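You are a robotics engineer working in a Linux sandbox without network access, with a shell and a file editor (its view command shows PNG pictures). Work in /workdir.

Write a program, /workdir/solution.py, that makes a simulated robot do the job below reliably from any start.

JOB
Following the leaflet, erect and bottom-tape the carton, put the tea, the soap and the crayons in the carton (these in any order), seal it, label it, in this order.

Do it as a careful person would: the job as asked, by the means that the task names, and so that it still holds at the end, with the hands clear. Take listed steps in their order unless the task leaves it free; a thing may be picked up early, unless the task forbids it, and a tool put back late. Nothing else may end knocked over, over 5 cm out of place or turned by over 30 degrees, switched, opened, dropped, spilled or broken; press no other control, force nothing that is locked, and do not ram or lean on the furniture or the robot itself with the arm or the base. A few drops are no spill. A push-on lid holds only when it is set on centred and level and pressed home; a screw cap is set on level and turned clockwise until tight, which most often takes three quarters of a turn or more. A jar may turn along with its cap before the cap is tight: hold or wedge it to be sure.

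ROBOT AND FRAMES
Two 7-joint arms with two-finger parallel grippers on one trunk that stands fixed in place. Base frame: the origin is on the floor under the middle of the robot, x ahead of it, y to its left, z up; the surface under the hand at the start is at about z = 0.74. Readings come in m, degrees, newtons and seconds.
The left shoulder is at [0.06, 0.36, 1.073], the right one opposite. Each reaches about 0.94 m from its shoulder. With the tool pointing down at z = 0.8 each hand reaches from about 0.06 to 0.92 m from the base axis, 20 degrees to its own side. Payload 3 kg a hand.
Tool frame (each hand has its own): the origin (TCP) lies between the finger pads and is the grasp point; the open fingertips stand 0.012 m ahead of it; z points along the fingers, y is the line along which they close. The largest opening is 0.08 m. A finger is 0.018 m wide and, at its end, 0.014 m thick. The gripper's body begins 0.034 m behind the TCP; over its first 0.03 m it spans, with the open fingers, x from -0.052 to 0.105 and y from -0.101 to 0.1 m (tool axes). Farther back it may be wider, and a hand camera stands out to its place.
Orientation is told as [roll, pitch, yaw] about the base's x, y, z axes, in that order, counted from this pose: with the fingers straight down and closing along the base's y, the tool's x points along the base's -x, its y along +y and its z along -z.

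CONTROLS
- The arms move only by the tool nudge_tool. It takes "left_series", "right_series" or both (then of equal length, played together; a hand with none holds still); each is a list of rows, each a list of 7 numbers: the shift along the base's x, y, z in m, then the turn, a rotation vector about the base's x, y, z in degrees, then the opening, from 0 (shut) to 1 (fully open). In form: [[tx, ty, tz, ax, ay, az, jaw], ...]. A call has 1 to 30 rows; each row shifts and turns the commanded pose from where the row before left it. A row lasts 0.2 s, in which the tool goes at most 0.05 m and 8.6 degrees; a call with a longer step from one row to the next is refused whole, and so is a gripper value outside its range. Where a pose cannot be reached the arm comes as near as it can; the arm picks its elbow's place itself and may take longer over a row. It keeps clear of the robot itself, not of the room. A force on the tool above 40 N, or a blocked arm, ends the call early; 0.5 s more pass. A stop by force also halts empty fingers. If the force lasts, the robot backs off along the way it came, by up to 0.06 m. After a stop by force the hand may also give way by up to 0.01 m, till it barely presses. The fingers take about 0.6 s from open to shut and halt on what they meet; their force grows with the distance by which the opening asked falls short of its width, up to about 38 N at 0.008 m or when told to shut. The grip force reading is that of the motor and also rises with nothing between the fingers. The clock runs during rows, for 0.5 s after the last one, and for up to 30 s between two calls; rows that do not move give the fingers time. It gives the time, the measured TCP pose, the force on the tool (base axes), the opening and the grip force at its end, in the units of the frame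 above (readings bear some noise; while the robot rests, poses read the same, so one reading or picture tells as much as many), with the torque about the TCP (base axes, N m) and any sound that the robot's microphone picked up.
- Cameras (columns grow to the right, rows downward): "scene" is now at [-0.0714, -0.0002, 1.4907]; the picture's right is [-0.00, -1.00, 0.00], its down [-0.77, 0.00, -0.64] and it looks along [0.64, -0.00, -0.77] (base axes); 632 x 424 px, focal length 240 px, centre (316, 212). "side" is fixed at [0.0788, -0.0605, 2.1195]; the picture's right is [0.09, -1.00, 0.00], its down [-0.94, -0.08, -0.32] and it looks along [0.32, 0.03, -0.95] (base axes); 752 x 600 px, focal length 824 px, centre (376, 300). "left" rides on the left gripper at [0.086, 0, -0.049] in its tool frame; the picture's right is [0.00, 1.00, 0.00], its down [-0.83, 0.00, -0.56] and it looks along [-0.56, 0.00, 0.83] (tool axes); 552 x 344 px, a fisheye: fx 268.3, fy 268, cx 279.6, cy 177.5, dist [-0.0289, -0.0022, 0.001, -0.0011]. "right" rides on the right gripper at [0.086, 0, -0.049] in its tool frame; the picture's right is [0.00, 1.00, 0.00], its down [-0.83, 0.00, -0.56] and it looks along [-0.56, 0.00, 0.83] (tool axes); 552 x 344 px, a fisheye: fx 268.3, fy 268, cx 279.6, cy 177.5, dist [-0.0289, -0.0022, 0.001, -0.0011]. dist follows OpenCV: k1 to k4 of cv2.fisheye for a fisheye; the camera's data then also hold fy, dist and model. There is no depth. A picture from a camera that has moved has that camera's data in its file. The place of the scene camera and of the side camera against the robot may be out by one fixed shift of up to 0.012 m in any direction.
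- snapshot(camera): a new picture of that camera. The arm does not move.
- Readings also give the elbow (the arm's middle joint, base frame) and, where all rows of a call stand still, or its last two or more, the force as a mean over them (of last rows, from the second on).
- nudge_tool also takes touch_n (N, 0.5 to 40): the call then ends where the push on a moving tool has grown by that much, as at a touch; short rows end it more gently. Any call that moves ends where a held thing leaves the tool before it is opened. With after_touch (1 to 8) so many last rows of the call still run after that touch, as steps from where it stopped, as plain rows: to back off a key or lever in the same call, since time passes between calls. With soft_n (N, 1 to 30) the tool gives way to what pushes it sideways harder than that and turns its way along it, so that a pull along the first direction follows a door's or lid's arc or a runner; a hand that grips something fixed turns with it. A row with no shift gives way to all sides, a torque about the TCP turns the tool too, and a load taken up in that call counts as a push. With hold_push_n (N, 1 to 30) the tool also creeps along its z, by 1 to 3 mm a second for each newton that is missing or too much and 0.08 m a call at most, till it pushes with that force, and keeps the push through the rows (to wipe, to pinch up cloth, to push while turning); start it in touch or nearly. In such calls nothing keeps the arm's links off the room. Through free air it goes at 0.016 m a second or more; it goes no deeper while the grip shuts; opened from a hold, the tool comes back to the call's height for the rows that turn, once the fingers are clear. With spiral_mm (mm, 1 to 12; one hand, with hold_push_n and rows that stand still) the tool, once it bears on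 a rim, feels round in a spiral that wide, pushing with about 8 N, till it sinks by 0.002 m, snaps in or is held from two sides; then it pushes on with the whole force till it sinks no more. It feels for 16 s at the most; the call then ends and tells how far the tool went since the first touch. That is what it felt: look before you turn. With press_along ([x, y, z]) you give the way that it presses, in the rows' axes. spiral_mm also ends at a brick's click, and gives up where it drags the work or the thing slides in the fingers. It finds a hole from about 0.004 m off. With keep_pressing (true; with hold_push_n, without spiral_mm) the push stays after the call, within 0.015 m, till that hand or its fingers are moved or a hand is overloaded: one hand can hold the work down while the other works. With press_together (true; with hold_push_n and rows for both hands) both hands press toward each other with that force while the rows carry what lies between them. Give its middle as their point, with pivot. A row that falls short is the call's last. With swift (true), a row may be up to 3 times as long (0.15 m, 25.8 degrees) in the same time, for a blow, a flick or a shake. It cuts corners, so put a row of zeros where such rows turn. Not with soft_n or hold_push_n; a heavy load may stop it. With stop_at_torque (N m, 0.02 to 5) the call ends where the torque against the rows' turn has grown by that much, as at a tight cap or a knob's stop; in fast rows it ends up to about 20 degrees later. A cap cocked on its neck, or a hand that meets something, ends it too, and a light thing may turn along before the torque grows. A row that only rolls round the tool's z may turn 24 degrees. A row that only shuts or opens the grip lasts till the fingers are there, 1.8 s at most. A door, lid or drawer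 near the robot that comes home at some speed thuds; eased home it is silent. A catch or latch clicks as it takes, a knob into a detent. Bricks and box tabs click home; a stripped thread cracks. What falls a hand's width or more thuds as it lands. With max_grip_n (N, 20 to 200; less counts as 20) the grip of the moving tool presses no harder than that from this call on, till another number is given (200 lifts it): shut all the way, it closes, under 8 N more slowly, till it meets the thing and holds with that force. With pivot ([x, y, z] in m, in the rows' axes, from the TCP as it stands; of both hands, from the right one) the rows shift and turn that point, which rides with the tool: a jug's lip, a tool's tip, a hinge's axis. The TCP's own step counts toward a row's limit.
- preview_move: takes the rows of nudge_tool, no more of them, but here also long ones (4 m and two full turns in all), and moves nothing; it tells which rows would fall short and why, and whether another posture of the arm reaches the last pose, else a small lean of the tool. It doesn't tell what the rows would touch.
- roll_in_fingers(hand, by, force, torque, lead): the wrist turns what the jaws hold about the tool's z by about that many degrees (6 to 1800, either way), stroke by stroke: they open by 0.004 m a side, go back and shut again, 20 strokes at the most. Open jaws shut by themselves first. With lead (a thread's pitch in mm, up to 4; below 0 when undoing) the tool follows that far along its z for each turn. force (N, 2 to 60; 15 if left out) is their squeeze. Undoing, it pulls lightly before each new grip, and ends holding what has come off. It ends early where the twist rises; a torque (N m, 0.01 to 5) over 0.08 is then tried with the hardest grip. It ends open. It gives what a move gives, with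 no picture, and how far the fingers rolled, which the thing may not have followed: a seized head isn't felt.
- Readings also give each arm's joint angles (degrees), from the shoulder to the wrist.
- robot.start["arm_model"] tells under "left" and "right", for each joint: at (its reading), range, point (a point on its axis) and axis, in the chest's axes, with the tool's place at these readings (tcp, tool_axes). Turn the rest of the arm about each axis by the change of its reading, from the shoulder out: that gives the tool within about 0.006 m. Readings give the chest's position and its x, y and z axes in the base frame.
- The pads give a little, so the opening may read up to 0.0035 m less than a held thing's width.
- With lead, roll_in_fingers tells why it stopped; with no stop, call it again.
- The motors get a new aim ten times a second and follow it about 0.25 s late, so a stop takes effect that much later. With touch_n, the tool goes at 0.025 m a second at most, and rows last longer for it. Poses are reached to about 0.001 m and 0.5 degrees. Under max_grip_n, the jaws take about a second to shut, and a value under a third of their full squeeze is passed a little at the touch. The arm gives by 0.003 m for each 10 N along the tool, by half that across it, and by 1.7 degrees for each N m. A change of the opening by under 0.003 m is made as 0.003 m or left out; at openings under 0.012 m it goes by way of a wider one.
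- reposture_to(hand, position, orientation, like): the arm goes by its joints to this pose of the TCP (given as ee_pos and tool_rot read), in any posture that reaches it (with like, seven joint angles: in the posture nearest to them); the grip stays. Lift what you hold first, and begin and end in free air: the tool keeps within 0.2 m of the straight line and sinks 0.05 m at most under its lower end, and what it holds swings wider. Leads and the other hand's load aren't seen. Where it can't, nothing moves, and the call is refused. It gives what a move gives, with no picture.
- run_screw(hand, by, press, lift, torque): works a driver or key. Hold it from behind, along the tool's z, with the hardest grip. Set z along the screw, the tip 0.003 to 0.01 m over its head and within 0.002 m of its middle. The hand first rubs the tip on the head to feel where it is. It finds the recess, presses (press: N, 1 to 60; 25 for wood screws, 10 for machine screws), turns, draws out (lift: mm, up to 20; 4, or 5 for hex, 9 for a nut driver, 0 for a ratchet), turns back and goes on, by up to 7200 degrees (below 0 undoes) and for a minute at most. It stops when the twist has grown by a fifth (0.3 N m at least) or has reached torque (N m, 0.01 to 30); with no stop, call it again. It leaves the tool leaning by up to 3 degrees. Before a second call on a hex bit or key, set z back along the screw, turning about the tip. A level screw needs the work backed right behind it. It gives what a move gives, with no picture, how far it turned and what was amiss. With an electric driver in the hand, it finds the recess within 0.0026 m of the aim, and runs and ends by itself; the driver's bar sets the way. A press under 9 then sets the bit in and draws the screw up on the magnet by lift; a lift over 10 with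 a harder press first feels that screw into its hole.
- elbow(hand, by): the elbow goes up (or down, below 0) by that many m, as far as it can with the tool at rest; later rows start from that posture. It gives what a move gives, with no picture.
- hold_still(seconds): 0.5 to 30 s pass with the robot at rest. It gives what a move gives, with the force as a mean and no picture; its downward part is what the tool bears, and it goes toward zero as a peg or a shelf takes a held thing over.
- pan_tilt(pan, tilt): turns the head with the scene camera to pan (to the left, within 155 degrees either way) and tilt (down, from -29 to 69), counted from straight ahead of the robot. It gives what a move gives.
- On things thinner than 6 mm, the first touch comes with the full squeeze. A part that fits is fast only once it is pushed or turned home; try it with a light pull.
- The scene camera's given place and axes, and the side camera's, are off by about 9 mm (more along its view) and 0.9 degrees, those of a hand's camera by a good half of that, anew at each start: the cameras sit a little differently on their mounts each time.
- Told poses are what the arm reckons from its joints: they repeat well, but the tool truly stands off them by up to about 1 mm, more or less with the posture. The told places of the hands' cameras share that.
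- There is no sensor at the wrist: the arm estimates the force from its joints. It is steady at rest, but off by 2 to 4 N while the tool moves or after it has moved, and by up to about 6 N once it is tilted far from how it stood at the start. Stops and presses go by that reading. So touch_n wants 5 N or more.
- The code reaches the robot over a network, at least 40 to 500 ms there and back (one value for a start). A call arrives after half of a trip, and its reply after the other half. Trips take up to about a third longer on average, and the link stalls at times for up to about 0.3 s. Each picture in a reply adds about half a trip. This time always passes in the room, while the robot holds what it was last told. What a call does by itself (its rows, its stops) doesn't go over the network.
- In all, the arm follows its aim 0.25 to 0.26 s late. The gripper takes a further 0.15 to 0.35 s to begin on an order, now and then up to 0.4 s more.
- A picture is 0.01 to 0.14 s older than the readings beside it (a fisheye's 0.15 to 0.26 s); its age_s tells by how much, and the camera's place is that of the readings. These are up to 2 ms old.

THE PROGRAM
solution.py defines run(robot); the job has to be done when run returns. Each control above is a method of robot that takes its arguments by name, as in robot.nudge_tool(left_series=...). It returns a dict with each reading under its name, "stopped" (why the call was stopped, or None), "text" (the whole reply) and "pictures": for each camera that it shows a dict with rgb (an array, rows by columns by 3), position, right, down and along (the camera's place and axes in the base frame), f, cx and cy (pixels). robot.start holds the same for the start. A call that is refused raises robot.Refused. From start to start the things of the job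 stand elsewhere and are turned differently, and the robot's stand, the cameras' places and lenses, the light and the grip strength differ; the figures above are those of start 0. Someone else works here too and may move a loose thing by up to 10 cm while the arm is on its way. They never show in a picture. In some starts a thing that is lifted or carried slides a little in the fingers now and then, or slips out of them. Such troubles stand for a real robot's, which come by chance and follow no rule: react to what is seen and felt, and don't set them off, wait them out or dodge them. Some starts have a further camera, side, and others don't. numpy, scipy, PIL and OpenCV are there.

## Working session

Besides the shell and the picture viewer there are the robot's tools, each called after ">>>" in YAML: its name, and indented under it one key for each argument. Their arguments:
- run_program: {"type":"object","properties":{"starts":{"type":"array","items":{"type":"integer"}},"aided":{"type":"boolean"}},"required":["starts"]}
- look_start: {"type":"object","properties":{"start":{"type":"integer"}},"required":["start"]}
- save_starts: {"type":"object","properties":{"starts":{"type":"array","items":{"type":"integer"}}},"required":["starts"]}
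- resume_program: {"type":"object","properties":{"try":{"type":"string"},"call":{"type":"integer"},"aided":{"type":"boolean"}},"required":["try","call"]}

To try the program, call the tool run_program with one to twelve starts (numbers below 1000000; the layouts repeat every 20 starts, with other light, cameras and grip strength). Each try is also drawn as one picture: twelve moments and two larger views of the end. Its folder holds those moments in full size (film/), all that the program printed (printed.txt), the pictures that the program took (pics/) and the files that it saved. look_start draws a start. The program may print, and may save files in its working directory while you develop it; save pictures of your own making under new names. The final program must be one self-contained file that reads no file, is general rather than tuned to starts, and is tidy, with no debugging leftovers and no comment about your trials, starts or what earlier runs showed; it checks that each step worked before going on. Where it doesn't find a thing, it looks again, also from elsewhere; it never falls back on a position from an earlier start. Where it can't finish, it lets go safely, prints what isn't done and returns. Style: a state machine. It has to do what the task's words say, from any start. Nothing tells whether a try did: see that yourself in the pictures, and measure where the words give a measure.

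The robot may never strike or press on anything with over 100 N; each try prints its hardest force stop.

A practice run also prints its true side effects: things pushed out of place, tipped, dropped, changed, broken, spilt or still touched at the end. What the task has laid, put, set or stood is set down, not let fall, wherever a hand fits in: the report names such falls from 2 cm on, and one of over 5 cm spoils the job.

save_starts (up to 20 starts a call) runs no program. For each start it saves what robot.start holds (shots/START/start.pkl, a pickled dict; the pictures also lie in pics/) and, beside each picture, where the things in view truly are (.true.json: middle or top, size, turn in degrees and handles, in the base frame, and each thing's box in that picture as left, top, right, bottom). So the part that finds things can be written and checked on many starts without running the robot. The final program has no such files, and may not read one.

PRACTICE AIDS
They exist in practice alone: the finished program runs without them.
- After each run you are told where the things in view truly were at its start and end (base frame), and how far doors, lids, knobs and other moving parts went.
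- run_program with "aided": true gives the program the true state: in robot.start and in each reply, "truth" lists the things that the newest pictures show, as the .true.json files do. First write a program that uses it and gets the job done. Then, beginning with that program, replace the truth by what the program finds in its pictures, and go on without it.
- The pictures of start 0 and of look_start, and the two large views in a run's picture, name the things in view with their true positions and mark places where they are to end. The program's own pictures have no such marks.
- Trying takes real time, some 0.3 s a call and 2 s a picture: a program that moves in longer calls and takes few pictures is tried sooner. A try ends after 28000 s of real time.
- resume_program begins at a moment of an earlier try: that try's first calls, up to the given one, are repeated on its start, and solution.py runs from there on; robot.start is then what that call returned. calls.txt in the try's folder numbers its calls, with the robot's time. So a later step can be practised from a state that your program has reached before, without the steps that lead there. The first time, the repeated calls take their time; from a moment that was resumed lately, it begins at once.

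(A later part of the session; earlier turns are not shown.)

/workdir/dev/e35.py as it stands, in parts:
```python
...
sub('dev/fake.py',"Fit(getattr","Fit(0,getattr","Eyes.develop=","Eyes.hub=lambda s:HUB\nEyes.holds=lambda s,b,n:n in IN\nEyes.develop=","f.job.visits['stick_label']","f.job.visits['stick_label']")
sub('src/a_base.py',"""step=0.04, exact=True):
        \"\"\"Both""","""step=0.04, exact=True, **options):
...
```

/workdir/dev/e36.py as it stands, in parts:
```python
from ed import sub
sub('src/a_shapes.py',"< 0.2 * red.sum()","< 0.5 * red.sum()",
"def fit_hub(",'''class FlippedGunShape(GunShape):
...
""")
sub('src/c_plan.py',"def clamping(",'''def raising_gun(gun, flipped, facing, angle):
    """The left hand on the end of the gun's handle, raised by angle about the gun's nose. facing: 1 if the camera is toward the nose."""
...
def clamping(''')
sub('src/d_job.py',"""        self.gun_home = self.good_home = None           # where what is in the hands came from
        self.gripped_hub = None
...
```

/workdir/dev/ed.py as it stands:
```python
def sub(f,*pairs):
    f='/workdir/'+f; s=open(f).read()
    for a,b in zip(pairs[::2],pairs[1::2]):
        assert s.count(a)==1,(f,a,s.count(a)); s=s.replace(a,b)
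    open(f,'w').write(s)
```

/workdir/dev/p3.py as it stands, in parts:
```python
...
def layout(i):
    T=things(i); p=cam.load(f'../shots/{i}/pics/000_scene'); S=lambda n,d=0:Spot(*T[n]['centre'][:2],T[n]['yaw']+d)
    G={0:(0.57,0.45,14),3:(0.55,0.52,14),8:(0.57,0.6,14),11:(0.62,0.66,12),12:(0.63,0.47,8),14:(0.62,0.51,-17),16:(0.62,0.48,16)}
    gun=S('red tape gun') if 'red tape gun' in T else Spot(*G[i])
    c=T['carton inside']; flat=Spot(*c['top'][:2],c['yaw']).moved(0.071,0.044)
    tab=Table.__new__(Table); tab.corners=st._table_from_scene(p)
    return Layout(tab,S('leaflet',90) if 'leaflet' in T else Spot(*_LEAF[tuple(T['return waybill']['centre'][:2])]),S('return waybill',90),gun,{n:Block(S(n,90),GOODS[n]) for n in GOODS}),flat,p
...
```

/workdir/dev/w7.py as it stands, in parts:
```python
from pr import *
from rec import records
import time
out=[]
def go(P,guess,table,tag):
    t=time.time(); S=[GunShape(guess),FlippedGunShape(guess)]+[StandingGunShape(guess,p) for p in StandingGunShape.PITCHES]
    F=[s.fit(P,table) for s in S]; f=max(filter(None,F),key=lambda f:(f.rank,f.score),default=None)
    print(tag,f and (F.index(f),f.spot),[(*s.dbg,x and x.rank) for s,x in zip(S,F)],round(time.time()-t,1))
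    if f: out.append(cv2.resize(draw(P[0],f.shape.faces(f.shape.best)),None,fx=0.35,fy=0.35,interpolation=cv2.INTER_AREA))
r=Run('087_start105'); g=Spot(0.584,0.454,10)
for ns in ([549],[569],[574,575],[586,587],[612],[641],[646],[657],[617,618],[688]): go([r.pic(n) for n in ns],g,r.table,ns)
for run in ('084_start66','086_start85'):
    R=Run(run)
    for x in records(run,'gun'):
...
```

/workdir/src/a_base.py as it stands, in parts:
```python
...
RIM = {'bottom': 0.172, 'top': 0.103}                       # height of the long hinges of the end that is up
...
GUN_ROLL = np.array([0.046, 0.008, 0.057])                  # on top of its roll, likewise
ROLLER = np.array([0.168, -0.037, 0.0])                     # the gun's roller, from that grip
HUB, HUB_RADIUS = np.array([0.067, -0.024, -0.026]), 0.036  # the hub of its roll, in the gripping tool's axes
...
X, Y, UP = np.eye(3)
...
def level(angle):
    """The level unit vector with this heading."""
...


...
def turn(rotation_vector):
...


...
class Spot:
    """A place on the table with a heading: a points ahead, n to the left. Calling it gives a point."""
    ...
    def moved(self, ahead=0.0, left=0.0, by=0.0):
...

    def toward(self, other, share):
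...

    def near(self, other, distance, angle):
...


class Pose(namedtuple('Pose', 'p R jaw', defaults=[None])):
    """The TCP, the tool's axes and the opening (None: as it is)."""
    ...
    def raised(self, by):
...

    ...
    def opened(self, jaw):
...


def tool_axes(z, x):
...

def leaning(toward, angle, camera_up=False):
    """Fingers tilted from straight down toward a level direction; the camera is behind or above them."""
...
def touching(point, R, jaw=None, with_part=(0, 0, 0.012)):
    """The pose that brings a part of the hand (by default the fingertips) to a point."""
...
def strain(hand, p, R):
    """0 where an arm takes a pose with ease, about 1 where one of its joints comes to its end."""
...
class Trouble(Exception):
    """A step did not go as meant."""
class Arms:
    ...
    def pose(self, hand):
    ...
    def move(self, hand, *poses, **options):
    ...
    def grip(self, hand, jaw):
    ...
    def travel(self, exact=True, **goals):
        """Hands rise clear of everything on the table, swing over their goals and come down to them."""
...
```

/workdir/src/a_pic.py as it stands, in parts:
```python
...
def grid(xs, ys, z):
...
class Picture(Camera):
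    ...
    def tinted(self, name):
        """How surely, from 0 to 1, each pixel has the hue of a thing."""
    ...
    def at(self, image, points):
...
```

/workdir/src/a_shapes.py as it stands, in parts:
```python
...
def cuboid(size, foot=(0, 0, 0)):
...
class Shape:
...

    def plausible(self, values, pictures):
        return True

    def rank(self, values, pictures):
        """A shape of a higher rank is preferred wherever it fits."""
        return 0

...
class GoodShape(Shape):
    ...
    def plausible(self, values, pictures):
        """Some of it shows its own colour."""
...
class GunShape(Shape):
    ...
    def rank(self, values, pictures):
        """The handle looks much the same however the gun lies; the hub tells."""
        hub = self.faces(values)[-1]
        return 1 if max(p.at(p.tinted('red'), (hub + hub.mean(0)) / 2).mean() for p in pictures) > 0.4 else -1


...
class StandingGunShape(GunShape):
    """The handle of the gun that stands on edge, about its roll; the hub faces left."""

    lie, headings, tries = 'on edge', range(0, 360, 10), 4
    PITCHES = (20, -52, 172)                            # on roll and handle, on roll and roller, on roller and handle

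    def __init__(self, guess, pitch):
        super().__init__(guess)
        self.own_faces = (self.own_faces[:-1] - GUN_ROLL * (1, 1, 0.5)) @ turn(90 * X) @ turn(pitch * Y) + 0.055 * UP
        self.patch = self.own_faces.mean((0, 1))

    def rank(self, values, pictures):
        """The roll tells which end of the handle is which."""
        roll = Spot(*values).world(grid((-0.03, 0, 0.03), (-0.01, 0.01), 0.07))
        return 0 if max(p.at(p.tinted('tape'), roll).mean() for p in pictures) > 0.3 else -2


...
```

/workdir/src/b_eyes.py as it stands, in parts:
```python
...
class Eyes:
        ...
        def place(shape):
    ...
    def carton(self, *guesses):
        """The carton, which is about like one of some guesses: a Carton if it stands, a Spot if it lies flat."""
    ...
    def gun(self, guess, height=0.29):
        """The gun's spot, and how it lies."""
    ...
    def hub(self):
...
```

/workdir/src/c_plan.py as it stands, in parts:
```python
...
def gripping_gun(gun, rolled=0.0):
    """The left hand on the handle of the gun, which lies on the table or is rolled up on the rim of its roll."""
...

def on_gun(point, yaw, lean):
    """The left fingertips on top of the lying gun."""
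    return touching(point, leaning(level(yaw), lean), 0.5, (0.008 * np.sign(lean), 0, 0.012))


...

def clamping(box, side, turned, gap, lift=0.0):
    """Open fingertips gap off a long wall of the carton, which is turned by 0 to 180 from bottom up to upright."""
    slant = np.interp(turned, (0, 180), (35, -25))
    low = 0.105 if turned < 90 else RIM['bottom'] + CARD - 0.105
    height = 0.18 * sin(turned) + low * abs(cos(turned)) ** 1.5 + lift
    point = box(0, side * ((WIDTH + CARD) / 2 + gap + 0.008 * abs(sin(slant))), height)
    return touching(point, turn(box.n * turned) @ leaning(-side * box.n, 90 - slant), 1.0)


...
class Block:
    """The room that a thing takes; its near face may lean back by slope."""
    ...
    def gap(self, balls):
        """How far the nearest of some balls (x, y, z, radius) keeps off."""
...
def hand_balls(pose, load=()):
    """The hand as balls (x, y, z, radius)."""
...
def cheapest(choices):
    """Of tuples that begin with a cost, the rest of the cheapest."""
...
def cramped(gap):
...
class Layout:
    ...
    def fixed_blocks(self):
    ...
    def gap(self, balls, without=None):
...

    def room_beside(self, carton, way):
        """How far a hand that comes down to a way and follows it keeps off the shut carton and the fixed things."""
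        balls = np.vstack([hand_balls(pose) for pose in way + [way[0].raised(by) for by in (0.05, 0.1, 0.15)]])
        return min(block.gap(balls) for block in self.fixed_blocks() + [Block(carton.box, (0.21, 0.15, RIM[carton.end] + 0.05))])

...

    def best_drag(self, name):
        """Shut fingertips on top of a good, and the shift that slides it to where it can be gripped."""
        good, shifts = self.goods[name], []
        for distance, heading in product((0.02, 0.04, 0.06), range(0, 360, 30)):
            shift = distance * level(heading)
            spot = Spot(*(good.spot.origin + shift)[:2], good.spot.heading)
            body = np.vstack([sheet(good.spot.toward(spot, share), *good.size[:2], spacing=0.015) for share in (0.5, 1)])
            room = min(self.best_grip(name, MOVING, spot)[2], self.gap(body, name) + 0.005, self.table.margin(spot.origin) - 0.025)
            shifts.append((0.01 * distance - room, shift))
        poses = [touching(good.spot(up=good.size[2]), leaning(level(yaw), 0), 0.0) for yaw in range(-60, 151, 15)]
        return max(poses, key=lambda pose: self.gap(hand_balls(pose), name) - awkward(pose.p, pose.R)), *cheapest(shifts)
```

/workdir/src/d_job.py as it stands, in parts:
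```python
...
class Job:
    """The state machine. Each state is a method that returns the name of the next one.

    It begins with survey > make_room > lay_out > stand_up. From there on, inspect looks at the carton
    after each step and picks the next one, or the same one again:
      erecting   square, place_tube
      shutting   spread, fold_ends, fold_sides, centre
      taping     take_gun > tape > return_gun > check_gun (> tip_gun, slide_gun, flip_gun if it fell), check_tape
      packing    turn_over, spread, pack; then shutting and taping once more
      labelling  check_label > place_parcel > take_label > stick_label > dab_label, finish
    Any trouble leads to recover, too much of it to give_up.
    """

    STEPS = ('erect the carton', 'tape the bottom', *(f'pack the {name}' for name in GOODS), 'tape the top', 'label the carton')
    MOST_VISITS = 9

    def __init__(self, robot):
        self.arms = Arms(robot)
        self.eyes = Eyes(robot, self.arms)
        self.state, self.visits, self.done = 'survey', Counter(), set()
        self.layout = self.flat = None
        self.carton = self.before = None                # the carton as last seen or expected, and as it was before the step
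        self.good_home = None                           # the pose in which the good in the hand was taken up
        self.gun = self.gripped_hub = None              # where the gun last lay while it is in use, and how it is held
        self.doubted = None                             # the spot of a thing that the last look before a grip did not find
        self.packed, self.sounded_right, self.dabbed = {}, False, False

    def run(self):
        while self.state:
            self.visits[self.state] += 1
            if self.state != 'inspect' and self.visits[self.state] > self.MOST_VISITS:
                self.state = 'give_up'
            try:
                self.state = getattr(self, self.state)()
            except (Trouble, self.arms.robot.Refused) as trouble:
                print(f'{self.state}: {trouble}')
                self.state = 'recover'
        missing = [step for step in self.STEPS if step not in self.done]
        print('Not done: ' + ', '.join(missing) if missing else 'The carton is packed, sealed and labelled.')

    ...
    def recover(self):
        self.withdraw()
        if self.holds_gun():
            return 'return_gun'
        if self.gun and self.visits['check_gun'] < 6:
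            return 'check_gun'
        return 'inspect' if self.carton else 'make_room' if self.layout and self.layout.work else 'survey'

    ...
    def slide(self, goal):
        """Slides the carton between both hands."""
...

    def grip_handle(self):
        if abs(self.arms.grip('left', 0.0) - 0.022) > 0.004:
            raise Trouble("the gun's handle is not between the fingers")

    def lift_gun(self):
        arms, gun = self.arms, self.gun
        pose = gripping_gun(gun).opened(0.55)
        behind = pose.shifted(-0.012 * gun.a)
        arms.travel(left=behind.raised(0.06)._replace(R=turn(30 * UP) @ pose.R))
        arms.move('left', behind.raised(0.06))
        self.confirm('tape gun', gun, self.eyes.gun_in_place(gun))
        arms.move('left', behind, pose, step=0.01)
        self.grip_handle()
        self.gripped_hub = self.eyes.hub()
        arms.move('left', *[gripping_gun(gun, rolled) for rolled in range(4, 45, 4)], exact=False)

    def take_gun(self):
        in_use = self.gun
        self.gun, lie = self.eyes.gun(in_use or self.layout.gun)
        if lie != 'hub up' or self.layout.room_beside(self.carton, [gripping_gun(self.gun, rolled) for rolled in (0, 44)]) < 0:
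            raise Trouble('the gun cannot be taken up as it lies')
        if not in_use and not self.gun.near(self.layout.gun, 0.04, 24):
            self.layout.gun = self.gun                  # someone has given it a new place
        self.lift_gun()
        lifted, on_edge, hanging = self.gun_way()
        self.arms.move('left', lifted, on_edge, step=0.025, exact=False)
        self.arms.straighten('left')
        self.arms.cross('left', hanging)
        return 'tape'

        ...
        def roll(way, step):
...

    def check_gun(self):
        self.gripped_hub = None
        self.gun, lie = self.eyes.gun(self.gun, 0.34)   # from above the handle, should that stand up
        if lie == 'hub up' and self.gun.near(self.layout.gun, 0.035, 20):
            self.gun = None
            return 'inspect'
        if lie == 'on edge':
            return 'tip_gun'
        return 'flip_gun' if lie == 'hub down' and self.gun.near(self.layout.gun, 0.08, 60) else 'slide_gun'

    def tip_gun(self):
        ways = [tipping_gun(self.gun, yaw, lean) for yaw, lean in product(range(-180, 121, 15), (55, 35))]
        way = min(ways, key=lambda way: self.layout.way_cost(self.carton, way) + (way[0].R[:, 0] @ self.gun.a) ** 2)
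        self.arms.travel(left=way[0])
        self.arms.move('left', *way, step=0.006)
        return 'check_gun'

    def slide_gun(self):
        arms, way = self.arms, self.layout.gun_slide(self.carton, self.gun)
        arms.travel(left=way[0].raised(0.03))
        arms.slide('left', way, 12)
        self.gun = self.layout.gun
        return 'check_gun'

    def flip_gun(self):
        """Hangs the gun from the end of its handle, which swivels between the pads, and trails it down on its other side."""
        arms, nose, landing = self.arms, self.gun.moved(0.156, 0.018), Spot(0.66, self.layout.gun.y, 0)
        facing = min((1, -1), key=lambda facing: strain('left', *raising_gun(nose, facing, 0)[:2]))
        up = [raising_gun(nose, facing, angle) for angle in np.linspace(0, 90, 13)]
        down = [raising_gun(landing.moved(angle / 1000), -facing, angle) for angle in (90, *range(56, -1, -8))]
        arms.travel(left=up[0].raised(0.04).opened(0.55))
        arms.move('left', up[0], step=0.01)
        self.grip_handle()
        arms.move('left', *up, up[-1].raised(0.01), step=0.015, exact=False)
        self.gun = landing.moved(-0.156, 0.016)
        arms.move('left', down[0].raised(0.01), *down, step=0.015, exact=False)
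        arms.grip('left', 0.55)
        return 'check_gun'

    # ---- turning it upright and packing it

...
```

View /tmp/a.png

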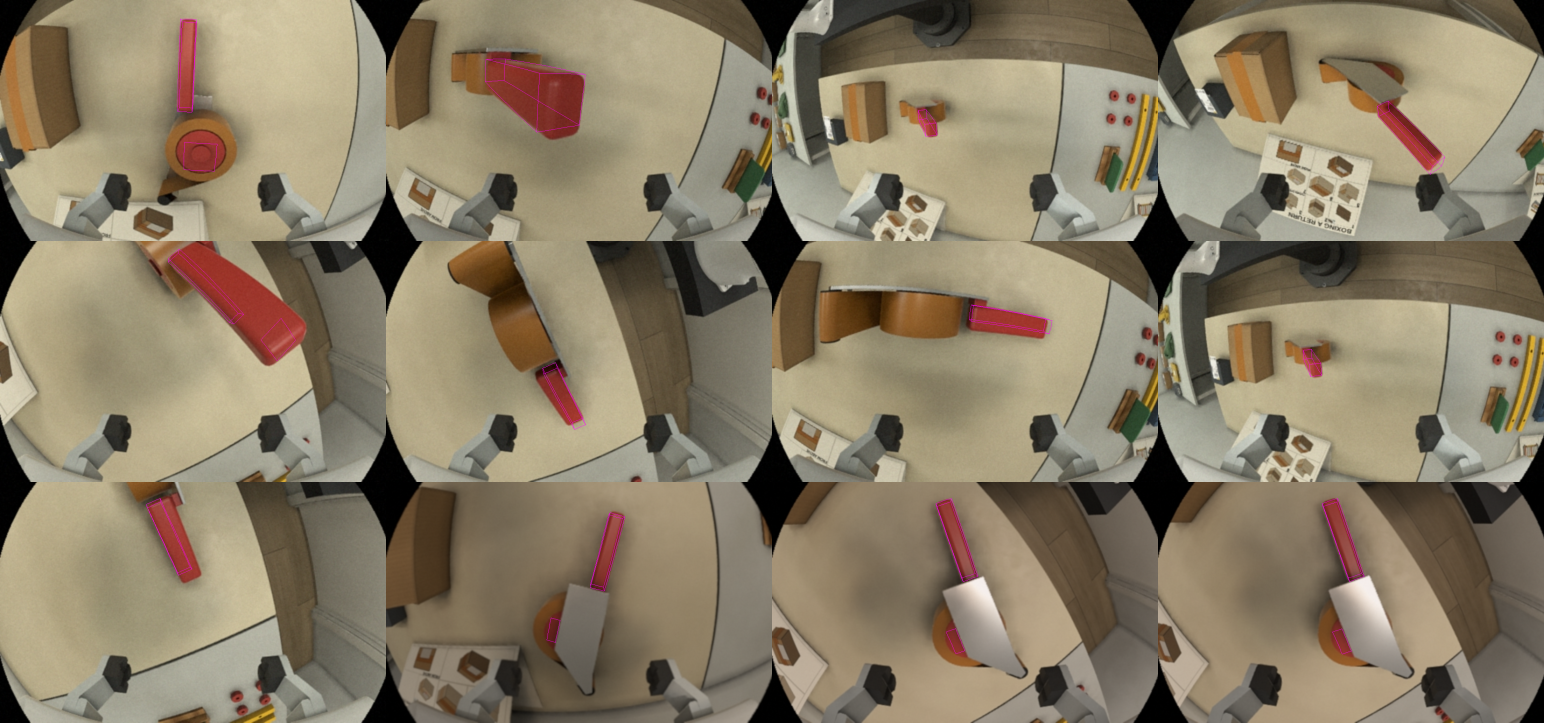

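```bash
cd /workdir; python3 - <<'EOF'
import sys; sys.path.insert(0,'dev')
from ed import sub
sub('src/a_shapes.py', """    def rank(self, values, pictures):
        \"\"\"The handle looks much""", """    def plausible(self, values, pictures):
        \"\"\"The handle looks much""", "return 1 if max(p.at(p.tinted('red'), (hub + hub.mean(0)) / 2).mean() for p in pictures) > 0.4 else -1",
"return max(p.at(p.tinted('red'), (hub + hub.mean(0)) / 2).mean() for p in pictures) > 0.3",
"""    def rank(self, values, pictures):
        \"\"\"The roll tells""", """    def plausible(self, values, pictures):
        \"\"\"The roll tells""", "return 0 if max(p.at(p.tinted('tape'), roll).mean() for p in pictures) > 0.3 else -2", "return max(p.at(p.tinted('tape'), roll).mean() for p in pictures) > 0.2",
"grid((-0.03, 0, 0.03), (-0.01, 0.01), 0.07)", "grid((-0.04, 0, 0.04), (-0.018, 0.018), 0.06)",
"""    lie, headings, tries = 'on edge', range(0, 360, 10), 4
    PITCHES = (20, -52, 172)                            # on roll and handle, on roll and roller, on roller and handle
""", """    lie, headings = 'on edge', range(0, 360, 10)
    PITCHES = (20, -52)                                 # on roll and handle, on roll and roller
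""", "(self.own_faces[:-1] - GUN_ROLL * (1, 1, 0.5)) @ turn(90 * X) @ turn(pitch * Y) + 0.055 * UP", "cuboid((0.133, 0.028, 0.021), (-0.132, 0, 0.015)) @ turn(pitch * Y) + 0.053 * UP")
EOF
cd dev; OMP_NUM_THREADS=1 python3 w7.py | cut -c1-170; cd ..; ./B resume=87_104@277 stop=tape
```

```text
[549] (0, (0.640, 0.353) heading -9.9) [(0.88, 0.67, 8710, 0), (0.89, 0.77, 5921, None), (0.42, 0.51, 3956, None), (0.1, 0.22, 331, None)] 2.7
[569] (3, (0.514, 0.334) heading -85.4) [(0.4, 0.13, 669, None), (0.74, 0.27, 2464, None), (0.96, 0.23, 3785, None), (0.75, 0.32, 10122, 0)] 2.5
[574, 575] (3, (0.515, 0.341) heading -84.2) [(-0.99, 0.1, -187, None), (-0.17, 0.09, -1288, None), (-0.98, 0.15, -78, None), (0.68, 0.42, 1942, 0)] 5.5
[586, 587] (3, (0.519, 0.337) heading -78.2) [(0.5, 0.28, 1177, None), (0.48, 0.21, 359, None), (0.5, 0.34, 1498, None), (0.79, 0.46, 6056, 0)] 5.4
[612] None [(0.52, 0.07, 658, None), (0.74, 0.26, 2312, None), (0.93, 0.25, 3722, None), (0.66, 0.19, 6437, None)] 2.4
[641] (0, (0.456, 0.469) heading 103.0) [(0.9, 0.33, 5294, 0), (0.87, 0.34, 3154, None), (0.9, 0.34, 4576, None), (0.69, 0.41, 14543, None)] 2.5
[646] (2, (0.513, 0.375) heading -87.7) [(0.3, 0.2, 523, None), (0.63, 0.33, 1931, None), (0.77, 0.43, 3485, 0), (0.0, 0.0, 0, None)] 2.5
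[657] (2, (0.506, 0.370) heading -90.0) [(0.11, 0.2, 153, None), (0.71, 0.49, 3890, None), (0.81, 0.49, 5059, 0), (0.82, 0.38, 31, None)] 2.5
[617, 618] (3, (0.515, 0.338) heading -84.8) [(-0.99, 0.08, -241, None), (-0.76, 0.05, -1317, None), (-0.98, 0.07, -114, None), (0.69, 0.41, 1904, 0)] 5.3
[688] None [(0.47, 0.11, 978, None), (0.95, 0.47, 3501, None), (0.9, 0.53, 5335, None), (-0.55, 0.6, 143, None)] 2.4
084_start66 (1, (0.635, 0.435) heading -23.9) [(-0.32, 0.17, -1017, None), (0.81, 0.75, 6510, 0), (0.21, 0.48, 2900, None), (-0.89, 0.48, 22, None)] 2.6
086_start85 (1, (0.509, 0.437) heading 67.6) [(-0.08, 0.06, -766, None), (0.66, 0.73, 6341, 0), (0.05, 0.49, 2487, None), (0.0, 0.0, 0, None)] 2.3
086_start85 (1, (0.496, 0.437) heading 70.0) [(-0.07, 0.05, -775, None), (0.66, 0.72, 6332, 0), (0.07, 0.47, 2355, None), (0.0, 0.0, 0, None)] 2.3
```

>>> resume_program:
  try: "087_start104"
  call: 277
  aided: true

```text
start 104: the program ran to its end; ended at 984 s after 203 calls; force stops 2, the hardest at 40 N; side effects: return gun is still touched; picture: runs/088_start104/film.png
truly, at the start (base frame, m): carton middle [0.559, 0.389, 0.742], turned 0.0 degrees; tea middle [0.534, 0.15, 0.77], turned 125.0 degrees; carton inside top [0.559, 0.345, 0.813], turned 0.0 degrees; soap middle [0.57, 0.039, 0.757], turned -109.0 degrees; crayons middle [0.454, -0.15, 0.754], turned 48.0 degrees; return waybill middle [0.602, -0.144, 0.815], turned -65.0 degrees; label feeder middle [0.626, -0.133, 0.777], turned -65.0 degrees; carton left wall middle [0.528, 0.389, 0.748], turned to 2.0 degrees (shut 90.0, open 0.0); carton left bottom flap middle [0.529, 0.307, 0.748], turned to 0.0 degrees (shut 90.0, open 0.0); carton front bottom flap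 middle [0.559, 0.303, 0.742], turned to 0.0 degrees (shut 90.0, open 0.0); carton left top flap middle [0.528, 0.472, 0.748], turned to 0.0 degrees (shut 90.0, open 0.0); carton front top flap middle [0.558, 0.476, 0.742], turned to 0.0 degrees (shut 90.0, open 0.0); carton back wall middle [0.698, 0.39, 0.751], turned to 178.0 degrees (shut 90.0, open 0.0); carton back bottom flap middle [0.699, 0.304, 0.751], turned to 0.0 degrees (shut 90.0, open 0.0); carton back top flap middle [0.698, 0.477, 0.751], turned to 0.0 degrees (shut 90.0, open 0.0); carton right bottom flap middle [0.729, 0.308, 0.744], turned to -0.0 degrees (shut 90.0, open 0.0)
truly, at the end (base frame, m): carton middle [0.524, 0.21, 0.861], turned 170.0 degrees; tea middle [0.751, -0.22, 0.77], turned 90.0 degrees; carton inside top [0.511, 0.139, 0.906], turned 170.0 degrees; soap middle [0.449, -0.24, 0.757], turned -90.0 degrees; crayons middle [0.454, -0.15, 0.754], turned 48.0 degrees; return waybill middle [0.602, -0.144, 0.815], turned -65.0 degrees; red tape gun middle [0.451, 0.251, 1.14], turned -10.0 degrees; carton back bottom flap middle [0.502, 0.096, 0.935], turned to 51.0 degrees (shut 90.0, open 0.0); carton front bottom flap middle [0.519, 0.182, 0.934], turned to 51.8 degrees (shut 90.0, open 0.0); carton right bottom flap middle [0.445, 0.151, 0.91], turned to 87.2 degrees (shut 90.0, open 0.0); carton back wall middle [0.497, 0.069, 0.861], turned to 90.5 degrees (shut 90.0, open 0.0); carton left bottom flap middle [0.576, 0.128, 0.91], turned to 87.2 degrees (shut 90.0, open 0.0); carton right wall middle [0.41, 0.158, 0.861], turned to 89.5 degrees (shut 90.0, open 0.0); carton left wall middle [0.611, 0.121, 0.861], turned to 89.5 degrees (shut 90.0, open 0.0); carton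 back top flap middle [0.497, 0.069, 0.775], turned to 0.0 degrees (shut 90.0, open 0.0); carton right top flap middle [0.41, 0.158, 0.779], turned to 0.3 degrees (shut 90.0, open 0.0)
truly, parts that move: carton left wall turns from 90 (shut) to 0 (open) degrees: 2 at the start, 2 to 135 on the way, 89.5 at the end; carton left bottom flap turns from 90 (shut) to 0 (open) degrees: 0 at the start, 0 to 114.3 on the way, 87.2 at the end; carton front bottom flap turns from 90 (shut) to 0 (open) degrees: 0 at the start, -77.3 to 91 on the way, 51.8 at the end; carton left top flap turns from 90 (shut) to 0 (open) degrees: 0 at the start, -1.4 to 0 on the way, -1.2 at the end; carton front top flap turns from 90 (shut) to 0 (open) degrees: 0 at the start, 0 to 2.7 on the way, 1.4 at the end; carton back wall turns from 90 (shut) to 0 (open) degrees: 178 at the start, 45 to 178 on the way, 90.5 at the end; carton back bottom flap turns from 90 (shut) to 0 (open) degrees: 0 at the start, -81.5 to 90.6 on the way, 51 at the end; carton back top flap turns from 90 (shut) to 0 (open) degrees: 0 at the start, -0.1 to 4.8 on the way, 0 at the end
slide_gun: stopped in row 5 (left hand): the force on the tool passed its limit at 40 N (the readings are from after the stop); the commanded pose is now the measured one
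slide_gun: stopped in row 5 (left hand): the force on the tool passed its limit at 40 N (the readings are from after the stop); the commanded pose is now the measured one
take_gun: the left hand cannot reach its pose
return_gun: the left hand cannot reach its pose
return_gun: the left hand cannot reach its pose
return_gun: the left hand cannot reach its pose
stopped at tape
```

```bash
cd /workdir; Q=1 bash L 088_start104 278 520 | cut -c1-210 | grep -v -E "snapshots|withdraw" | head -120
```

```text
/workdir/runs/088_start104
   see gun  626 204 -32 hub up err -1.4 1.8 -0.5 (0.89, 0.49, 3088, True) (0.67, 0.38, 1572, False) (0.78, 0.49, 2656, True) (0.14, 0.33, 626, False) (0.89, 0.69, 7007, True) (0.11, 0.22, 72
== slide_gun @286
287 slide_gun+2 t605 L F0,0,-1 w80.0 q14,12,1,100,-1,84,-11 
288 slide_gun+2 repos t608 L F-1,0,1 w80.0 q12,15,-1,98,22,68,77 R F1,0,-1 w80.0 q43,-17,0,129,4,56,-12 
289 slide_gun+2 t610 L F-2,0,2 w40.1 q11,33,1,106,28,44,66 
290 slide_gun+3 t612 L F-2,-1,1 w40.1 q11,36,1,106,29,42,65 
291 slide_gun+3 t613 L F-3,0,4 w40.3 q11,37,1,105,29,41,64 
292 slide_gun+3 t614 L F-5,0,10 w40.5 q11,37,1,105,29,42,65 
293 slide_gun+3 t621 L F-2,1,4 w40.1 q-19,49,-10,84,33,56,56 
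294 slide_gun+3 t622 L F-1,-1,4 w40.1 q-18,48,-11,86,35,54,60 
295 slide_gun+3 t623 L F-2,0,0 w40.1 q-18,42,-12,87,33,58,62 
== check_gun @295
   see gun  654 662 -29 hub up err -0.3 2.2 0.7 (0.82, 0.57, 6013, True) (0.2, 0.24, 393, False) (0.39, 0.37, 2081, False) (0.52, 0.23, 1493, False)
== slide_gun @300
301 slide_gun+2 t636 L F-1,1,-1 w80.0 q-26,24,0,82,-1,89,-14 
302 slide_gun+2 repos t641 L F-1,1,-1 w80.0 q-25,27,1,79,0,72,-173 R F3,-1,-1 w80.0 q43,-17,0,129,4,56,-12 
303 slide_gun+2 t643 L F-1,0,0 w40.1 q-24,42,0,90,0,47,-174 
304 slide_gun+3 t644 L F-1,0,0 w40.1 q-24,45,0,89,0,45,-174 
305 slide_gun+3 t646 L F-3,0,4 w40.1 q-24,45,0,89,0,44,-173 
306 slide_gun+3 t647 L F-4,0,8 w40.1 q-24,46,0,89,0,44,-173 
307 slide_gun+3 t648 L F-5,0,9 w40.3 q-24,46,0,89,0,44,-173 
308 slide_gun+3 t650 L F-1,-1,3 w39.9 q-20,45,-4,90,5,43,-145 
309 slide_gun+3 t652 L F0,0,-1 w40.1 q-18,40,-6,91,5,48,-145 
== check_gun @309
   see gun  653 659 -28 hub up err -0.3 2.1 0.2 (0.82, 0.58, 6048, True) (0.2, 0.23, 373, False) (0.4, 0.37, 2053, False) (0.51, 0.23, 1495, False)
== slide_gun @314
315 slide_gun+2 t665 L F-2,0,-1 w80.0 q-25,24,0,82,-1,89,-14 
316 slide_gun+2 repos t670 L F-1,0,-1 w80.0 q-25,27,1,80,-1,72,-173 R F1,0,-1 w80.0 q43,-17,0,129,4,56,-12 
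317 slide_gun+2 t672 L F-1,0,0 w40.1 q-24,42,0,90,0,46,-173 
318 slide_gun+3 t673 L F-1,0,0 w40.1 q-24,45,0,90,0,44,-173 
319 slide_gun+3 t674 L F-2,-1,3 w40.1 q-24,45,0,90,-1,43,-173 
320 slide_gun+3 t676 L F-4,-2,6 w40.1 q-24,45,0,90,-1,44,-173 
321 slide_gun+3 t677 L F-5,-2,10 w40.1 q-24,45,0,90,-1,44,-173 
322 slide_gun+3 t679 L F-1,1,1 w40.1 q-24,45,0,90,0,43,-168 stopped in row 5 (left hand): the force on the tool passed its limit at 40 N (the readings are from after the stop); the commanded
!! slide_gun: stopped in row 5 (left hand): the force on the tool passed its limit at 40 N (the readings are from after the stop); the commanded pose is now the measured one
== recover @322
== check_gun @329
   see gun  651 658 -28 hub up err -0.6 1.7 0.0 (0.8, 0.69, 6709, True) (0.07, 0.22, -62, False) (0.32, 0.3, 1309, False) (0.46, 0.25, 1541, False)
== slide_gun @333
334 slide_gun+2 t702 L F-2,0,0 w80.0 q-27,34,-1,66,-3,97,-35 
335 slide_gun+2 repos t706 L F-1,0,1 w80.0 q-25,27,1,81,0,71,-173 R F2,0,0 w80.0 q2,-20,0,123,11,91,0 
336 slide_gun+2 t709 L F0,0,0 w40.1 q-24,42,0,91,0,46,-173 
337 slide_gun+3 t710 L F-1,1,0 w40.1 q-24,44,1,91,-1,44,-173 
338 slide_gun+3 t711 L F-2,1,3 w40.1 q-24,45,0,90,-1,43,-173 
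339 slide_gun+3 t712 L F-4,0,7 w40.1 q-24,45,0,90,-1,43,-172 
340 slide_gun+3 t713 L F-2,0,8 w39.9 q-24,45,0,90,-1,43,-172 
341 slide_gun+3 t714 L F-3,-1,11 w39.9 q-24,45,0,90,-1,43,-172 
342 slide_gun+3 t717 L F-1,3,9 w40.1 q-19,45,-5,90,5,44,-146 
343 slide_gun+3 t718 L F-1,0,0 w40.1 q-19,40,-5,91,5,48,-146 
== check_gun @343
   see gun  649 654 -27 hub up err -0.3 1.7 -0.2 (0.83, 0.6, 6192, True) (0.18, 0.21, 111, False) (0.38, 0.39, 2159, False) (0.48, 0.25, 1546, False)
== slide_gun @348
349 slide_gun+2 t732 L F-1,1,0 w80.0 q-24,24,-1,82,0,89,-15 
350 slide_gun+2 repos t737 L F0,1,0 w80.0 q-25,26,2,82,-1,71,-173 R F2,0,-2 w80.0 q2,-20,0,123,11,91,0 
351 slide_gun+2 t739 L F-1,1,-1 w40.1 q-24,41,0,92,0,45,-173 
352 slide_gun+3 t740 L F-1,0,0 w40.1 q-24,44,0,92,0,43,-173 
353 slide_gun+3 t742 L F-2,0,4 w40.1 q-24,44,0,92,-1,43,-173 
354 slide_gun+3 t743 L F-3,-1,7 w40.1 q-24,44,0,91,-1,43,-173 
355 slide_gun+3 t744 L F-4,-1,9 w40.1 q-24,44,0,91,-1,43,-172 
356 slide_gun+3 t746 L F-1,2,5 w40.3 q-19,45,-5,90,5,43,-147 
357 slide_gun+3 t747 L F-1,0,-1 w40.1 q-19,40,-5,91,4,48,-146 
== check_gun @357
   see gun  649 652 -25 hub up err -1.0 2.5 0.1 (0.82, 0.62, 6294, True) (0.17, 0.21, 166, False) (0.37, 0.41, 2268, False) (0.5, 0.26, 1669, False)
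== slide_gun @362
363 slide_gun+2 t762 L F-1,0,0 w80.0 q-25,24,-1,82,0,89,-15 
364 slide_gun+2 repos t766 L F-1,1,0 w80.0 q-24,26,0,81,0,71,-173 R F2,0,-1 w80.0 q2,-20,0,123,11,91,0 
365 slide_gun+2 t768 L F0,-1,0 w40.1 q-24,41,0,92,0,45,-173 
366 slide_gun+3 t770 L F0,0,0 w40.1 q-24,44,0,92,0,43,-173 
367 slide_gun+3 t771 L F-2,0,3 w40.1 q-24,44,0,91,0,43,-173 
368 slide_gun+3 t772 L F-3,-1,7 w40.1 q-24,44,0,91,0,43,-173 
369 slide_gun+3 t773 L F-4,-1,9 w40.1 q-24,44,0,91,0,43,-173 
370 slide_gun+3 t776 L F-2,1,6 w40.1 q-20,45,-4,90,4,43,-149 
371 slide_gun+3 t777 L F-1,0,0 w40.1 q-20,40,-4,91,3,48,-148 
== check_gun @371
   see gun  649 651 -24 hub up err -0.5 2.5 0.4 (0.83, 0.61, 6240, True) (0.13, 0.23, 164, False) (0.37, 0.41, 2285, False) (0.52, 0.24, 1558, False)
== slide_gun @376
377 slide_gun+2 t790 L F-1,1,-1 w80.0 q-25,24,-1,82,0,89,-14 
378 slide_gun+2 repos t795 L F-1,0,0 w80.0 q-25,26,2,81,-1,71,-173 R F2,-1,0 w80.0 q2,-20,0,123,11,91,0 
379 slide_gun+2 t797 L F-2,0,-1 w40.1 q-24,41,1,92,-1,46,-173 
380 slide_gun+3 t798 L F0,1,0 w40.1 q-24,44,1,91,-1,44,-173 
381 slide_gun+3 t800 L F-2,0,4 w40.1 q-24,44,1,91,-1,43,-172 
382 slide_gun+3 t801 L F-3,-1,8 w40.1 q-24,44,1,91,-1,43,-172 
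383 slide_gun+3 t802 L F-4,-1,10 w40.1 q-24,44,1,91,-1,43,-172 
384 slide_gun+3 t804 L F-1,1,3 w40.1 q-24,45,0,90,0,43,-169 stopped in row 5 (left hand): the force on the tool passed its limit at 40 N (the readings are from after the stop); the commanded
!! slide_gun: stopped in row 5 (left hand): the force on the tool passed its limit at 40 N (the readings are from after the stop); the commanded pose is now the measured one
== recover @384
== inspect @390
   see carton  500 108 -10 89 88 88 52 51  err -0.4 0.3 0.4 -0.1 0.5 0.5 -0.3 -0.8 (0.92, 0.61, 50091, True)
== centre @396
397 slide+7 repos t829 L F-2,-1,1 w80.0 q4,-6,-2,132,52,72,-122 R F1,-1,0 w80.0 q43,-19,0,133,4,54,-13 
398 slide+7 repos t832 L F-2,-1,1 w80.0 q4,-6,-2,132,52,72,-122 R F1,0,1 w80.0 q38,-6,-1,135,74,33,-103 
399 slide+7 t834 L F-3,-1,0 w80.0 q5,14,0,135,63,59,-143 R F2,0,1 w80.0 q37,16,0,132,105,33,-139 
400 slide+8 t836 L F-1,4,1 w80.0 q6,13,0,135,64,58,-143 R F0,-7,1 w80.0 q38,16,0,131,105,32,-138 
401 slide+10 t837 L F-4,4,0 w80.0 q3,14,-1,133,60,60,-143 R F2,-8,2 w80.0 q39,20,1,125,105,29,-135 
402 slide+11 t838 L F-3,-1,0 w80.0 q2,15,-2,132,59,61,-144 R F0,-2,1 w80.0 q39,19,1,127,105,30,-136 
== inspect @402
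   see carton  511 140 -10 90 88 88 52 50  err 0.1 0.6 0.2 0.0 0.8 0.8 0.2 -1.0 (0.93, 0.59, 49464, True)
== take_gun @409
   see gun  649 648 -24 hub up err -0.2 0.2 -0.3 (0.82, 0.69, 8399, True) (0.13, 0.22, 109, False) (0.34, 0.5, 3610, False) (0.12, 0.21, 431, False)
414 lift_gun+4 t861 L F-1,1,0 w80.0 q-27,30,-1,73,0,92,-33 
415 lift_gun+4 repos t866 L F0,0,0 w80.0 q-28,12,0,102,0,65,-202 R F1,-1,0 w80.0 q43,-16,0,130,5,54,-12 
416 lift_gun+4 t869 L F-1,-1,0 w44.1 q-29,32,1,111,-1,36,-201 
417 lift_gun+5 t870 L F-1,0,0 w44.1 q-65,40,39,109,-37,42,-208 
   share gun_in_place red 1.0
420 lift_gun+7 t874 L F-1,1,0 w44.1 q-62,49,37,105,-44,40,-204 
421 grip_handle+1 t876 L F-2,1,0 w21.9 q-62,49,37,105,-44,40,-204 
424 lift_gun+10 t881 L F-2,1,-3 w21.9 q-73,98,91,65,-69,106,-208 left hand out of reach, approached as far as the arm can: row 9 (row 9: joint 2, 7 at its end (1 is at the shoulder); short b
425 take_gun+9 t883 L F-2,0,-4 w21.9 q-61,98,115,44,-77,128,-208 left hand out of reach, approached as far as the arm can: row 6 (row 6: joint 2, 7 at its end (1 is at the shoulder); short b
!! take_gun: the left hand cannot reach its pose
== recover @425
== return_gun @430
431 return_gun+2 t892 L F-2,0,-4 w21.9 q-53,91,130,32,-87,137,-208 left hand out of reach, approached as far as the arm can: row 3 (row 3: joint 7 at its end (1 is at the shoulder); short by
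!! return_gun: the left hand cannot reach its pose
== recover @431
== return_gun @435
436 return_gun+2 t898 L F-1,-1,-4 w21.9 q-52,88,130,29,-86,138,-208 left hand out of reach, approached as far as the arm can: row 1 (row 1: joint 7 at its end (1 is at the shoulder); short b
!! return_gun: the left hand cannot reach its pose
== recover @436
== return_gun @440
```

```bash
cd /workdir; python3 - <<'EOF'
import sys; sys.path.insert(0,'dev')
from ed import sub
s=open('src/c_plan.py').read()
a=s.index('    def room_beside(self'); b=s.index('    def best_drag(self')
s=s[:a]+'''    def easiest(self, carton, ways):
        """Of some ways for the left hand, the first that has room beside the shut carton and is within reach."""
        blocks = self.fixed_blocks() + [Block(carton.box, (0.21, 0.15, RIM[carton.end] + 0.05))]
        choices = []
        for rank, way in enumerate(ways):
            balls = np.vstack([hand_balls(pose) for pose in way + [way[0].raised(by) for by in (0.05, 0.1, 0.15)]])
            room, most_strain = min(block.gap(balls) for block in blocks), max(strain('left', pose.p, pose.R) for pose in way)
            choices.append((4 * cramped(2 * room) + most_strain ** 4 + 0.5 * rank / len(ways), way))
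        return cheapest(choices)[0]

'''+s[b:]
a=s.index('def on_gun('); b=s.index('def clamping(')
s=s[:a]+'''def sliding_gun(gun, goal, lean, yaw):
    """The way of the left fingertips on top of the lying gun's roll."""
    return [touching(spot(*GUN_ROLL), leaning(level(yaw), lean), 0.5, (0.008 * np.sign(lean), 0, 0.012)) for spot in (gun, goal)]


def turning_gun(gun, goal, lie, facing):
    """The way of the left hand on the handle of the lying gun."""
    spots = [gun.toward(goal, share) for share in np.linspace(0, 1, 10)]
    return [Pose(spot(-0.07, HANDLE_SIDE[lie], 0.029), tool_axes(-UP, facing * spot.a), 0.55) for spot in spots]


def tipping_gun(gun, lean, camera_up):
    """The way of the shut left fingertips that push the standing gun over by the top of its roll."""
    R = leaning(-gun.n, lean, camera_up)
    return [touching(gun(0, left, height), R, 0.0) for left, height in ((0.06, 0.088), (0.035, 0.088), (-0.025, 0.098))]


'''+s[b:]
open('src/c_plan.py','w').write(s)
sub('src/a_base.py', "ROLLER = np", "HANDLE_SIDE = {'hub up': -0.016, 'hub down': 0.018}         # how far the handle lies left of that middle\nROLLER = np",
"# the gun's roller, from that grip", "# the gun's roller, from the grip")
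s=open('src/d_job.py').read()
a=s.index('    def check_gun(self):'); b=s.index('    def flip_gun(self)')
s=s[:a]+'''    def check_gun(self):
        """Sees that the gun lies at its place. If it has fallen, picks the next step that brings it back."""
        home, self.gripped_hub = self.layout.gun, None
        self.gun, self.gun_lie = self.eyes.gun(self.gun, 0.34)      # from above its handle, should that stand up
        if self.gun_lie == 'on edge':
            remedy = 'tip_gun'
        elif np.linalg.norm(self.gun(*GUN_ROLL) - home(*GUN_ROLL)) > 0.06:
            remedy = 'slide_gun'
        elif not self.gun.near(home, 0.03, 8):
            remedy = 'turn_gun'
        elif self.gun_lie == 'hub down':
            remedy = 'flip_gun'
        else:
            self.gun = None
            return 'inspect'
        return remedy if self.visits[remedy] < 4 else 'inspect'

    def tip_gun(self):
        way = self.layout.easiest(self.carton, [tipping_gun(self.gun, *how) for how in product((55, 35, 15), (True, False))])
        self.arms.travel(left=way[0])
        self.arms.move('left', *way, step=0.006)
        return 'check_gun'

    def slide_gun(self):
        ways = [sliding_gun(self.gun, self.layout.gun, *how) for how in product((0, -20, 20, -40), range(-180, 121, 15))]
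        way = self.layout.easiest(self.carton, ways)
        self.arms.travel(left=way[0].raised(0.03))
        self.arms.slide('left', way, 12)
        self.gun = self.layout.gun
        return 'check_gun'

    def turn_gun(self):
        ways = [turning_gun(self.gun, self.gun.toward(self.layout.gun, share), self.gun_lie, facing)
                for share, facing in product((1, 0.5), (-1, 1))]
        arms, way = self.arms, self.layout.easiest(self.carton, ways)
        arms.travel(left=way[0].raised(0.04))
        self.grip_handle(way[0])
        arms.move('left', *[pose.opened(None) for pose in way], step=0.015)
        arms.grip('left', 0.55)
        return 'check_gun'

'''+s[b:]
open('src/d_job.py','w').write(s)
sub('src/d_job.py', """    def grip_handle(self):
""", """    def grip_handle(self, *way):
        self.arms.move('left', *way, step=0.01)
""", """        arms.move('left', behind, pose, step=0.01)
        self.grip_handle()
""", """        self.grip_handle(behind, pose)
""", """        arms.move('left', up[0], step=0.01)
        self.grip_handle()
""", """        self.grip_handle(up[0])
""", "self.gun.moved(0.156, 0.018)", "self.gun.moved(0.156, HANDLE_SIDE['hub down'])", "landing.moved(-0.156, 0.016)", "landing.moved(-0.156, -HANDLE_SIDE['hub up'])",
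"""        self.gun, lie = self.eyes.gun(in_use or self.layout.gun)
        if lie != 'hub up' or self.layout.room_beside(self.carton, [gripping_gun(self.gun, rolled) for rolled in (0, 44)]) < 0:
            raise Trouble('the gun cannot be taken up as it lies')
        if not in_use and not self.gun.near(self.layout.gun, 0.04, 24):
            self.layout.gun = self.gun                  # someone has given it a new place
""", """        self.gun, self.gun_lie = self.eyes.gun(in_use or self.layout.gun)
        if not in_use:                                  # its place is where it is found, at a heading that the wrist can take
            self.layout.gun = Spot(self.gun.x, self.gun.y, np.clip(self.gun.heading, -3, 30))
        if self.gun_lie != 'hub up' or not self.gun.near(self.layout.gun, 0.1, 10):
            return 'check_gun'
""", "        self.doubted = None ", "        self.gun_lie = 'hub up'\n        self.doubted = None ",
"if self.state != 'inspect' and", "if self.state not in ('inspect', 'check_gun') and",
"                self.state = 'recover'", "                self.failed, self.state = self.state, 'recover'",
"self.state, self.visits, self.done = 'survey', Counter(), set()", "self.state, self.failed, self.visits, self.done = 'survey', None, Counter(), set()",
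"if self.gun and self.visits['check_gun'] < 6:", "if self.gun and self.failed != 'check_gun':",
"tip_gun, slide_gun, flip_gun if", "tip_gun, slide_gun, turn_gun, flip_gun if",
"""        missing = [step for step in self.STEPS if step not in self.done]
""", """        missing = [step for step in self.STEPS if step not in self.done] + ['put the tape gun back'] * bool(self.gun)
""")
EOF
./B resume=87_104@277 stop=tape
```

```text
(no output)
```

>>> resume_program:
  try: "087_start104"
  call: 277
  aided: true

```text
start 104: the program ran to its end; ended at 728 s after 71 calls; force stops 0; side effects: return gun is still touched; picture: runs/089_start104/film.png
truly, at the start (base frame, m): carton middle [0.559, 0.389, 0.742], turned 0.0 degrees; tea middle [0.534, 0.15, 0.77], turned 125.0 degrees; carton inside top [0.559, 0.345, 0.813], turned 0.0 degrees; soap middle [0.57, 0.039, 0.757], turned -109.0 degrees; crayons middle [0.454, -0.15, 0.754], turned 48.0 degrees; return waybill middle [0.602, -0.144, 0.815], turned -65.0 degrees; label feeder middle [0.626, -0.133, 0.777], turned -65.0 degrees; carton left wall middle [0.528, 0.389, 0.748], turned to 2.0 degrees (shut 90.0, open 0.0); carton left bottom flap middle [0.529, 0.307, 0.748], turned to 0.0 degrees (shut 90.0, open 0.0); carton front bottom flap middle [0.559, 0.303, 0.742], turned to 0.0 degrees (shut 90.0, open 0.0); carton left top flap middle [0.528, 0.472, 0.748], turned to 0.0 degrees (shut 90.0, open 0.0); carton front top flap middle [0.558, 0.476, 0.742], turned to 0.0 degrees (shut 90.0, open 0.0); carton back wall middle [0.698, 0.39, 0.751], turned to 178.0 degrees (shut 90.0, open 0.0); carton back bottom flap middle [0.699, 0.304, 0.751], turned to 0.0 degrees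 (shut 90.0, open 0.0); carton back top flap middle [0.698, 0.477, 0.751], turned to 0.0 degrees (shut 90.0, open 0.0); carton right bottom flap middle [0.729, 0.308, 0.744], turned to -0.0 degrees (shut 90.0, open 0.0)
truly, at the end (base frame, m): carton middle [0.524, 0.21, 0.861], turned 170.0 degrees; tea middle [0.751, -0.22, 0.77], turned 90.0 degrees; carton inside top [0.511, 0.14, 0.906], turned 170.0 degrees; soap middle [0.449, -0.24, 0.757], turned -90.0 degrees; crayons middle [0.454, -0.15, 0.754], turned 48.0 degrees; return waybill middle [0.602, -0.144, 0.815], turned -65.0 degrees; red tape gun middle [0.451, 0.251, 1.14], turned -10.0 degrees; carton back bottom flap middle [0.502, 0.096, 0.935], turned to 51.1 degrees (shut 90.0, open 0.0); carton front bottom flap middle [0.519, 0.183, 0.934], turned to 51.9 degrees (shut 90.0, open 0.0); carton right bottom flap middle [0.445, 0.151, 0.91], turned to 87.2 degrees (shut 90.0, open 0.0); carton back wall middle [0.497, 0.069, 0.861], turned to 90.6 degrees (shut 90.0, open 0.0); carton left bottom flap middle [0.575, 0.128, 0.91], turned to 87.3 degrees (shut 90.0, open 0.0); carton right wall middle [0.41, 0.158, 0.861], turned to 89.4 degrees (shut 90.0, open 0.0); carton left wall middle [0.61, 0.121, 0.861], turned to 89.4 degrees (shut 90.0, open 0.0); carton back top flap middle [0.497, 0.069, 0.775], turned to -0.3 degrees (shut 90.0, open 0.0); carton right top flap middle [0.41, 0.158, 0.779], turned to 0.3 degrees (shut 90.0, open 0.0)
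truly, parts that move: carton left wall turns from 90 (shut) to 0 (open) degrees: 2 at the start, 2 to 89.4 on the way, 89.4 at the end; carton left bottom flap turns from 90 (shut) to 0 (open) degrees: 0 at the start, 0 to 87.6 on the way, 87.3 at the end; carton front bottom flap turns from 90 (shut) to 0 (open) degrees: 0 at the start, 0 to 52.3 on the way, 51.9 at the end; carton left top flap turns from 90 (shut) to 0 (open) degrees: 0 at the start, -1.2 to 0 on the way, -1.2 at the end; carton front top flap turns from 90 (shut) to 0 (open) degrees: 0 at the start, 0 to 0.8 on the way, 0.7 at the end; carton back wall turns from 90 (shut) to 0 (open) degrees: 178 at the start, 90.6 to 178 on the way, 90.6 at the end; carton back bottom flap turns from 90 (shut) to 0 (open) degrees: 0 at the start, 0 to 51.8 on the way, 51.1 at the end; carton back top flap turns from 90 (shut) to 0 (open) degrees: 0 at the start, -0.3 to 1.2 on the way, -0.3 at the end
stopped at tape
```

```bash
cd /workdir; bash L 089_start104 278 520 | cut -c1-110 | grep -E "see gun|==|turn_gun|!!" | head -30; ./B resume=87_105@511 stop=inspect
```

```text
   see gun  626 204 -32 hub up err -0.6 1.7 -0.2 (0.88, 0.5, 3128, True) (0.67, 0.38, 1584, False) (0.77, 0.53
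== slide_gun @286
== check_gun @294
   see gun  651 663 -30 hub up err -0.8 3.2 1.1 (0.83, 0.55, 5823, True) (0.21, 0.2, 153, False) (0.39, 0.36, 
== turn_gun @299
300 turn_gun+4 t630 L F-1,0,-1 w80.0 
301 turn_gun+4 repos t632 L F0,0,0 w80.0 R F2,0,-1 w80.0 
302 turn_gun+4 t634 L F-1,0,0 w44.1 
305 turn_gun+6 t641 L F0,1,-1 w21.9 
306 turn_gun+7 t642 L F-1,0,-1 w43.9 
== check_gun @306
   see gun  650 637 3.2 hub up err -0.8 1.3 0.2 (0.8, 0.62, 6728, True) (0.37, 0.15, 67, False) (0.4, 0.53, 35
== inspect @311
== centre @317
== inspect @323
== take_gun @330
   see gun  650 637 3.0 hub up err -0.7 1.3 0.0 (0.86, 0.69, 8631, True) (0.38, 0.1, -216, False) (0.37, 0.47,
== tape @348
!! stopped at tape
```

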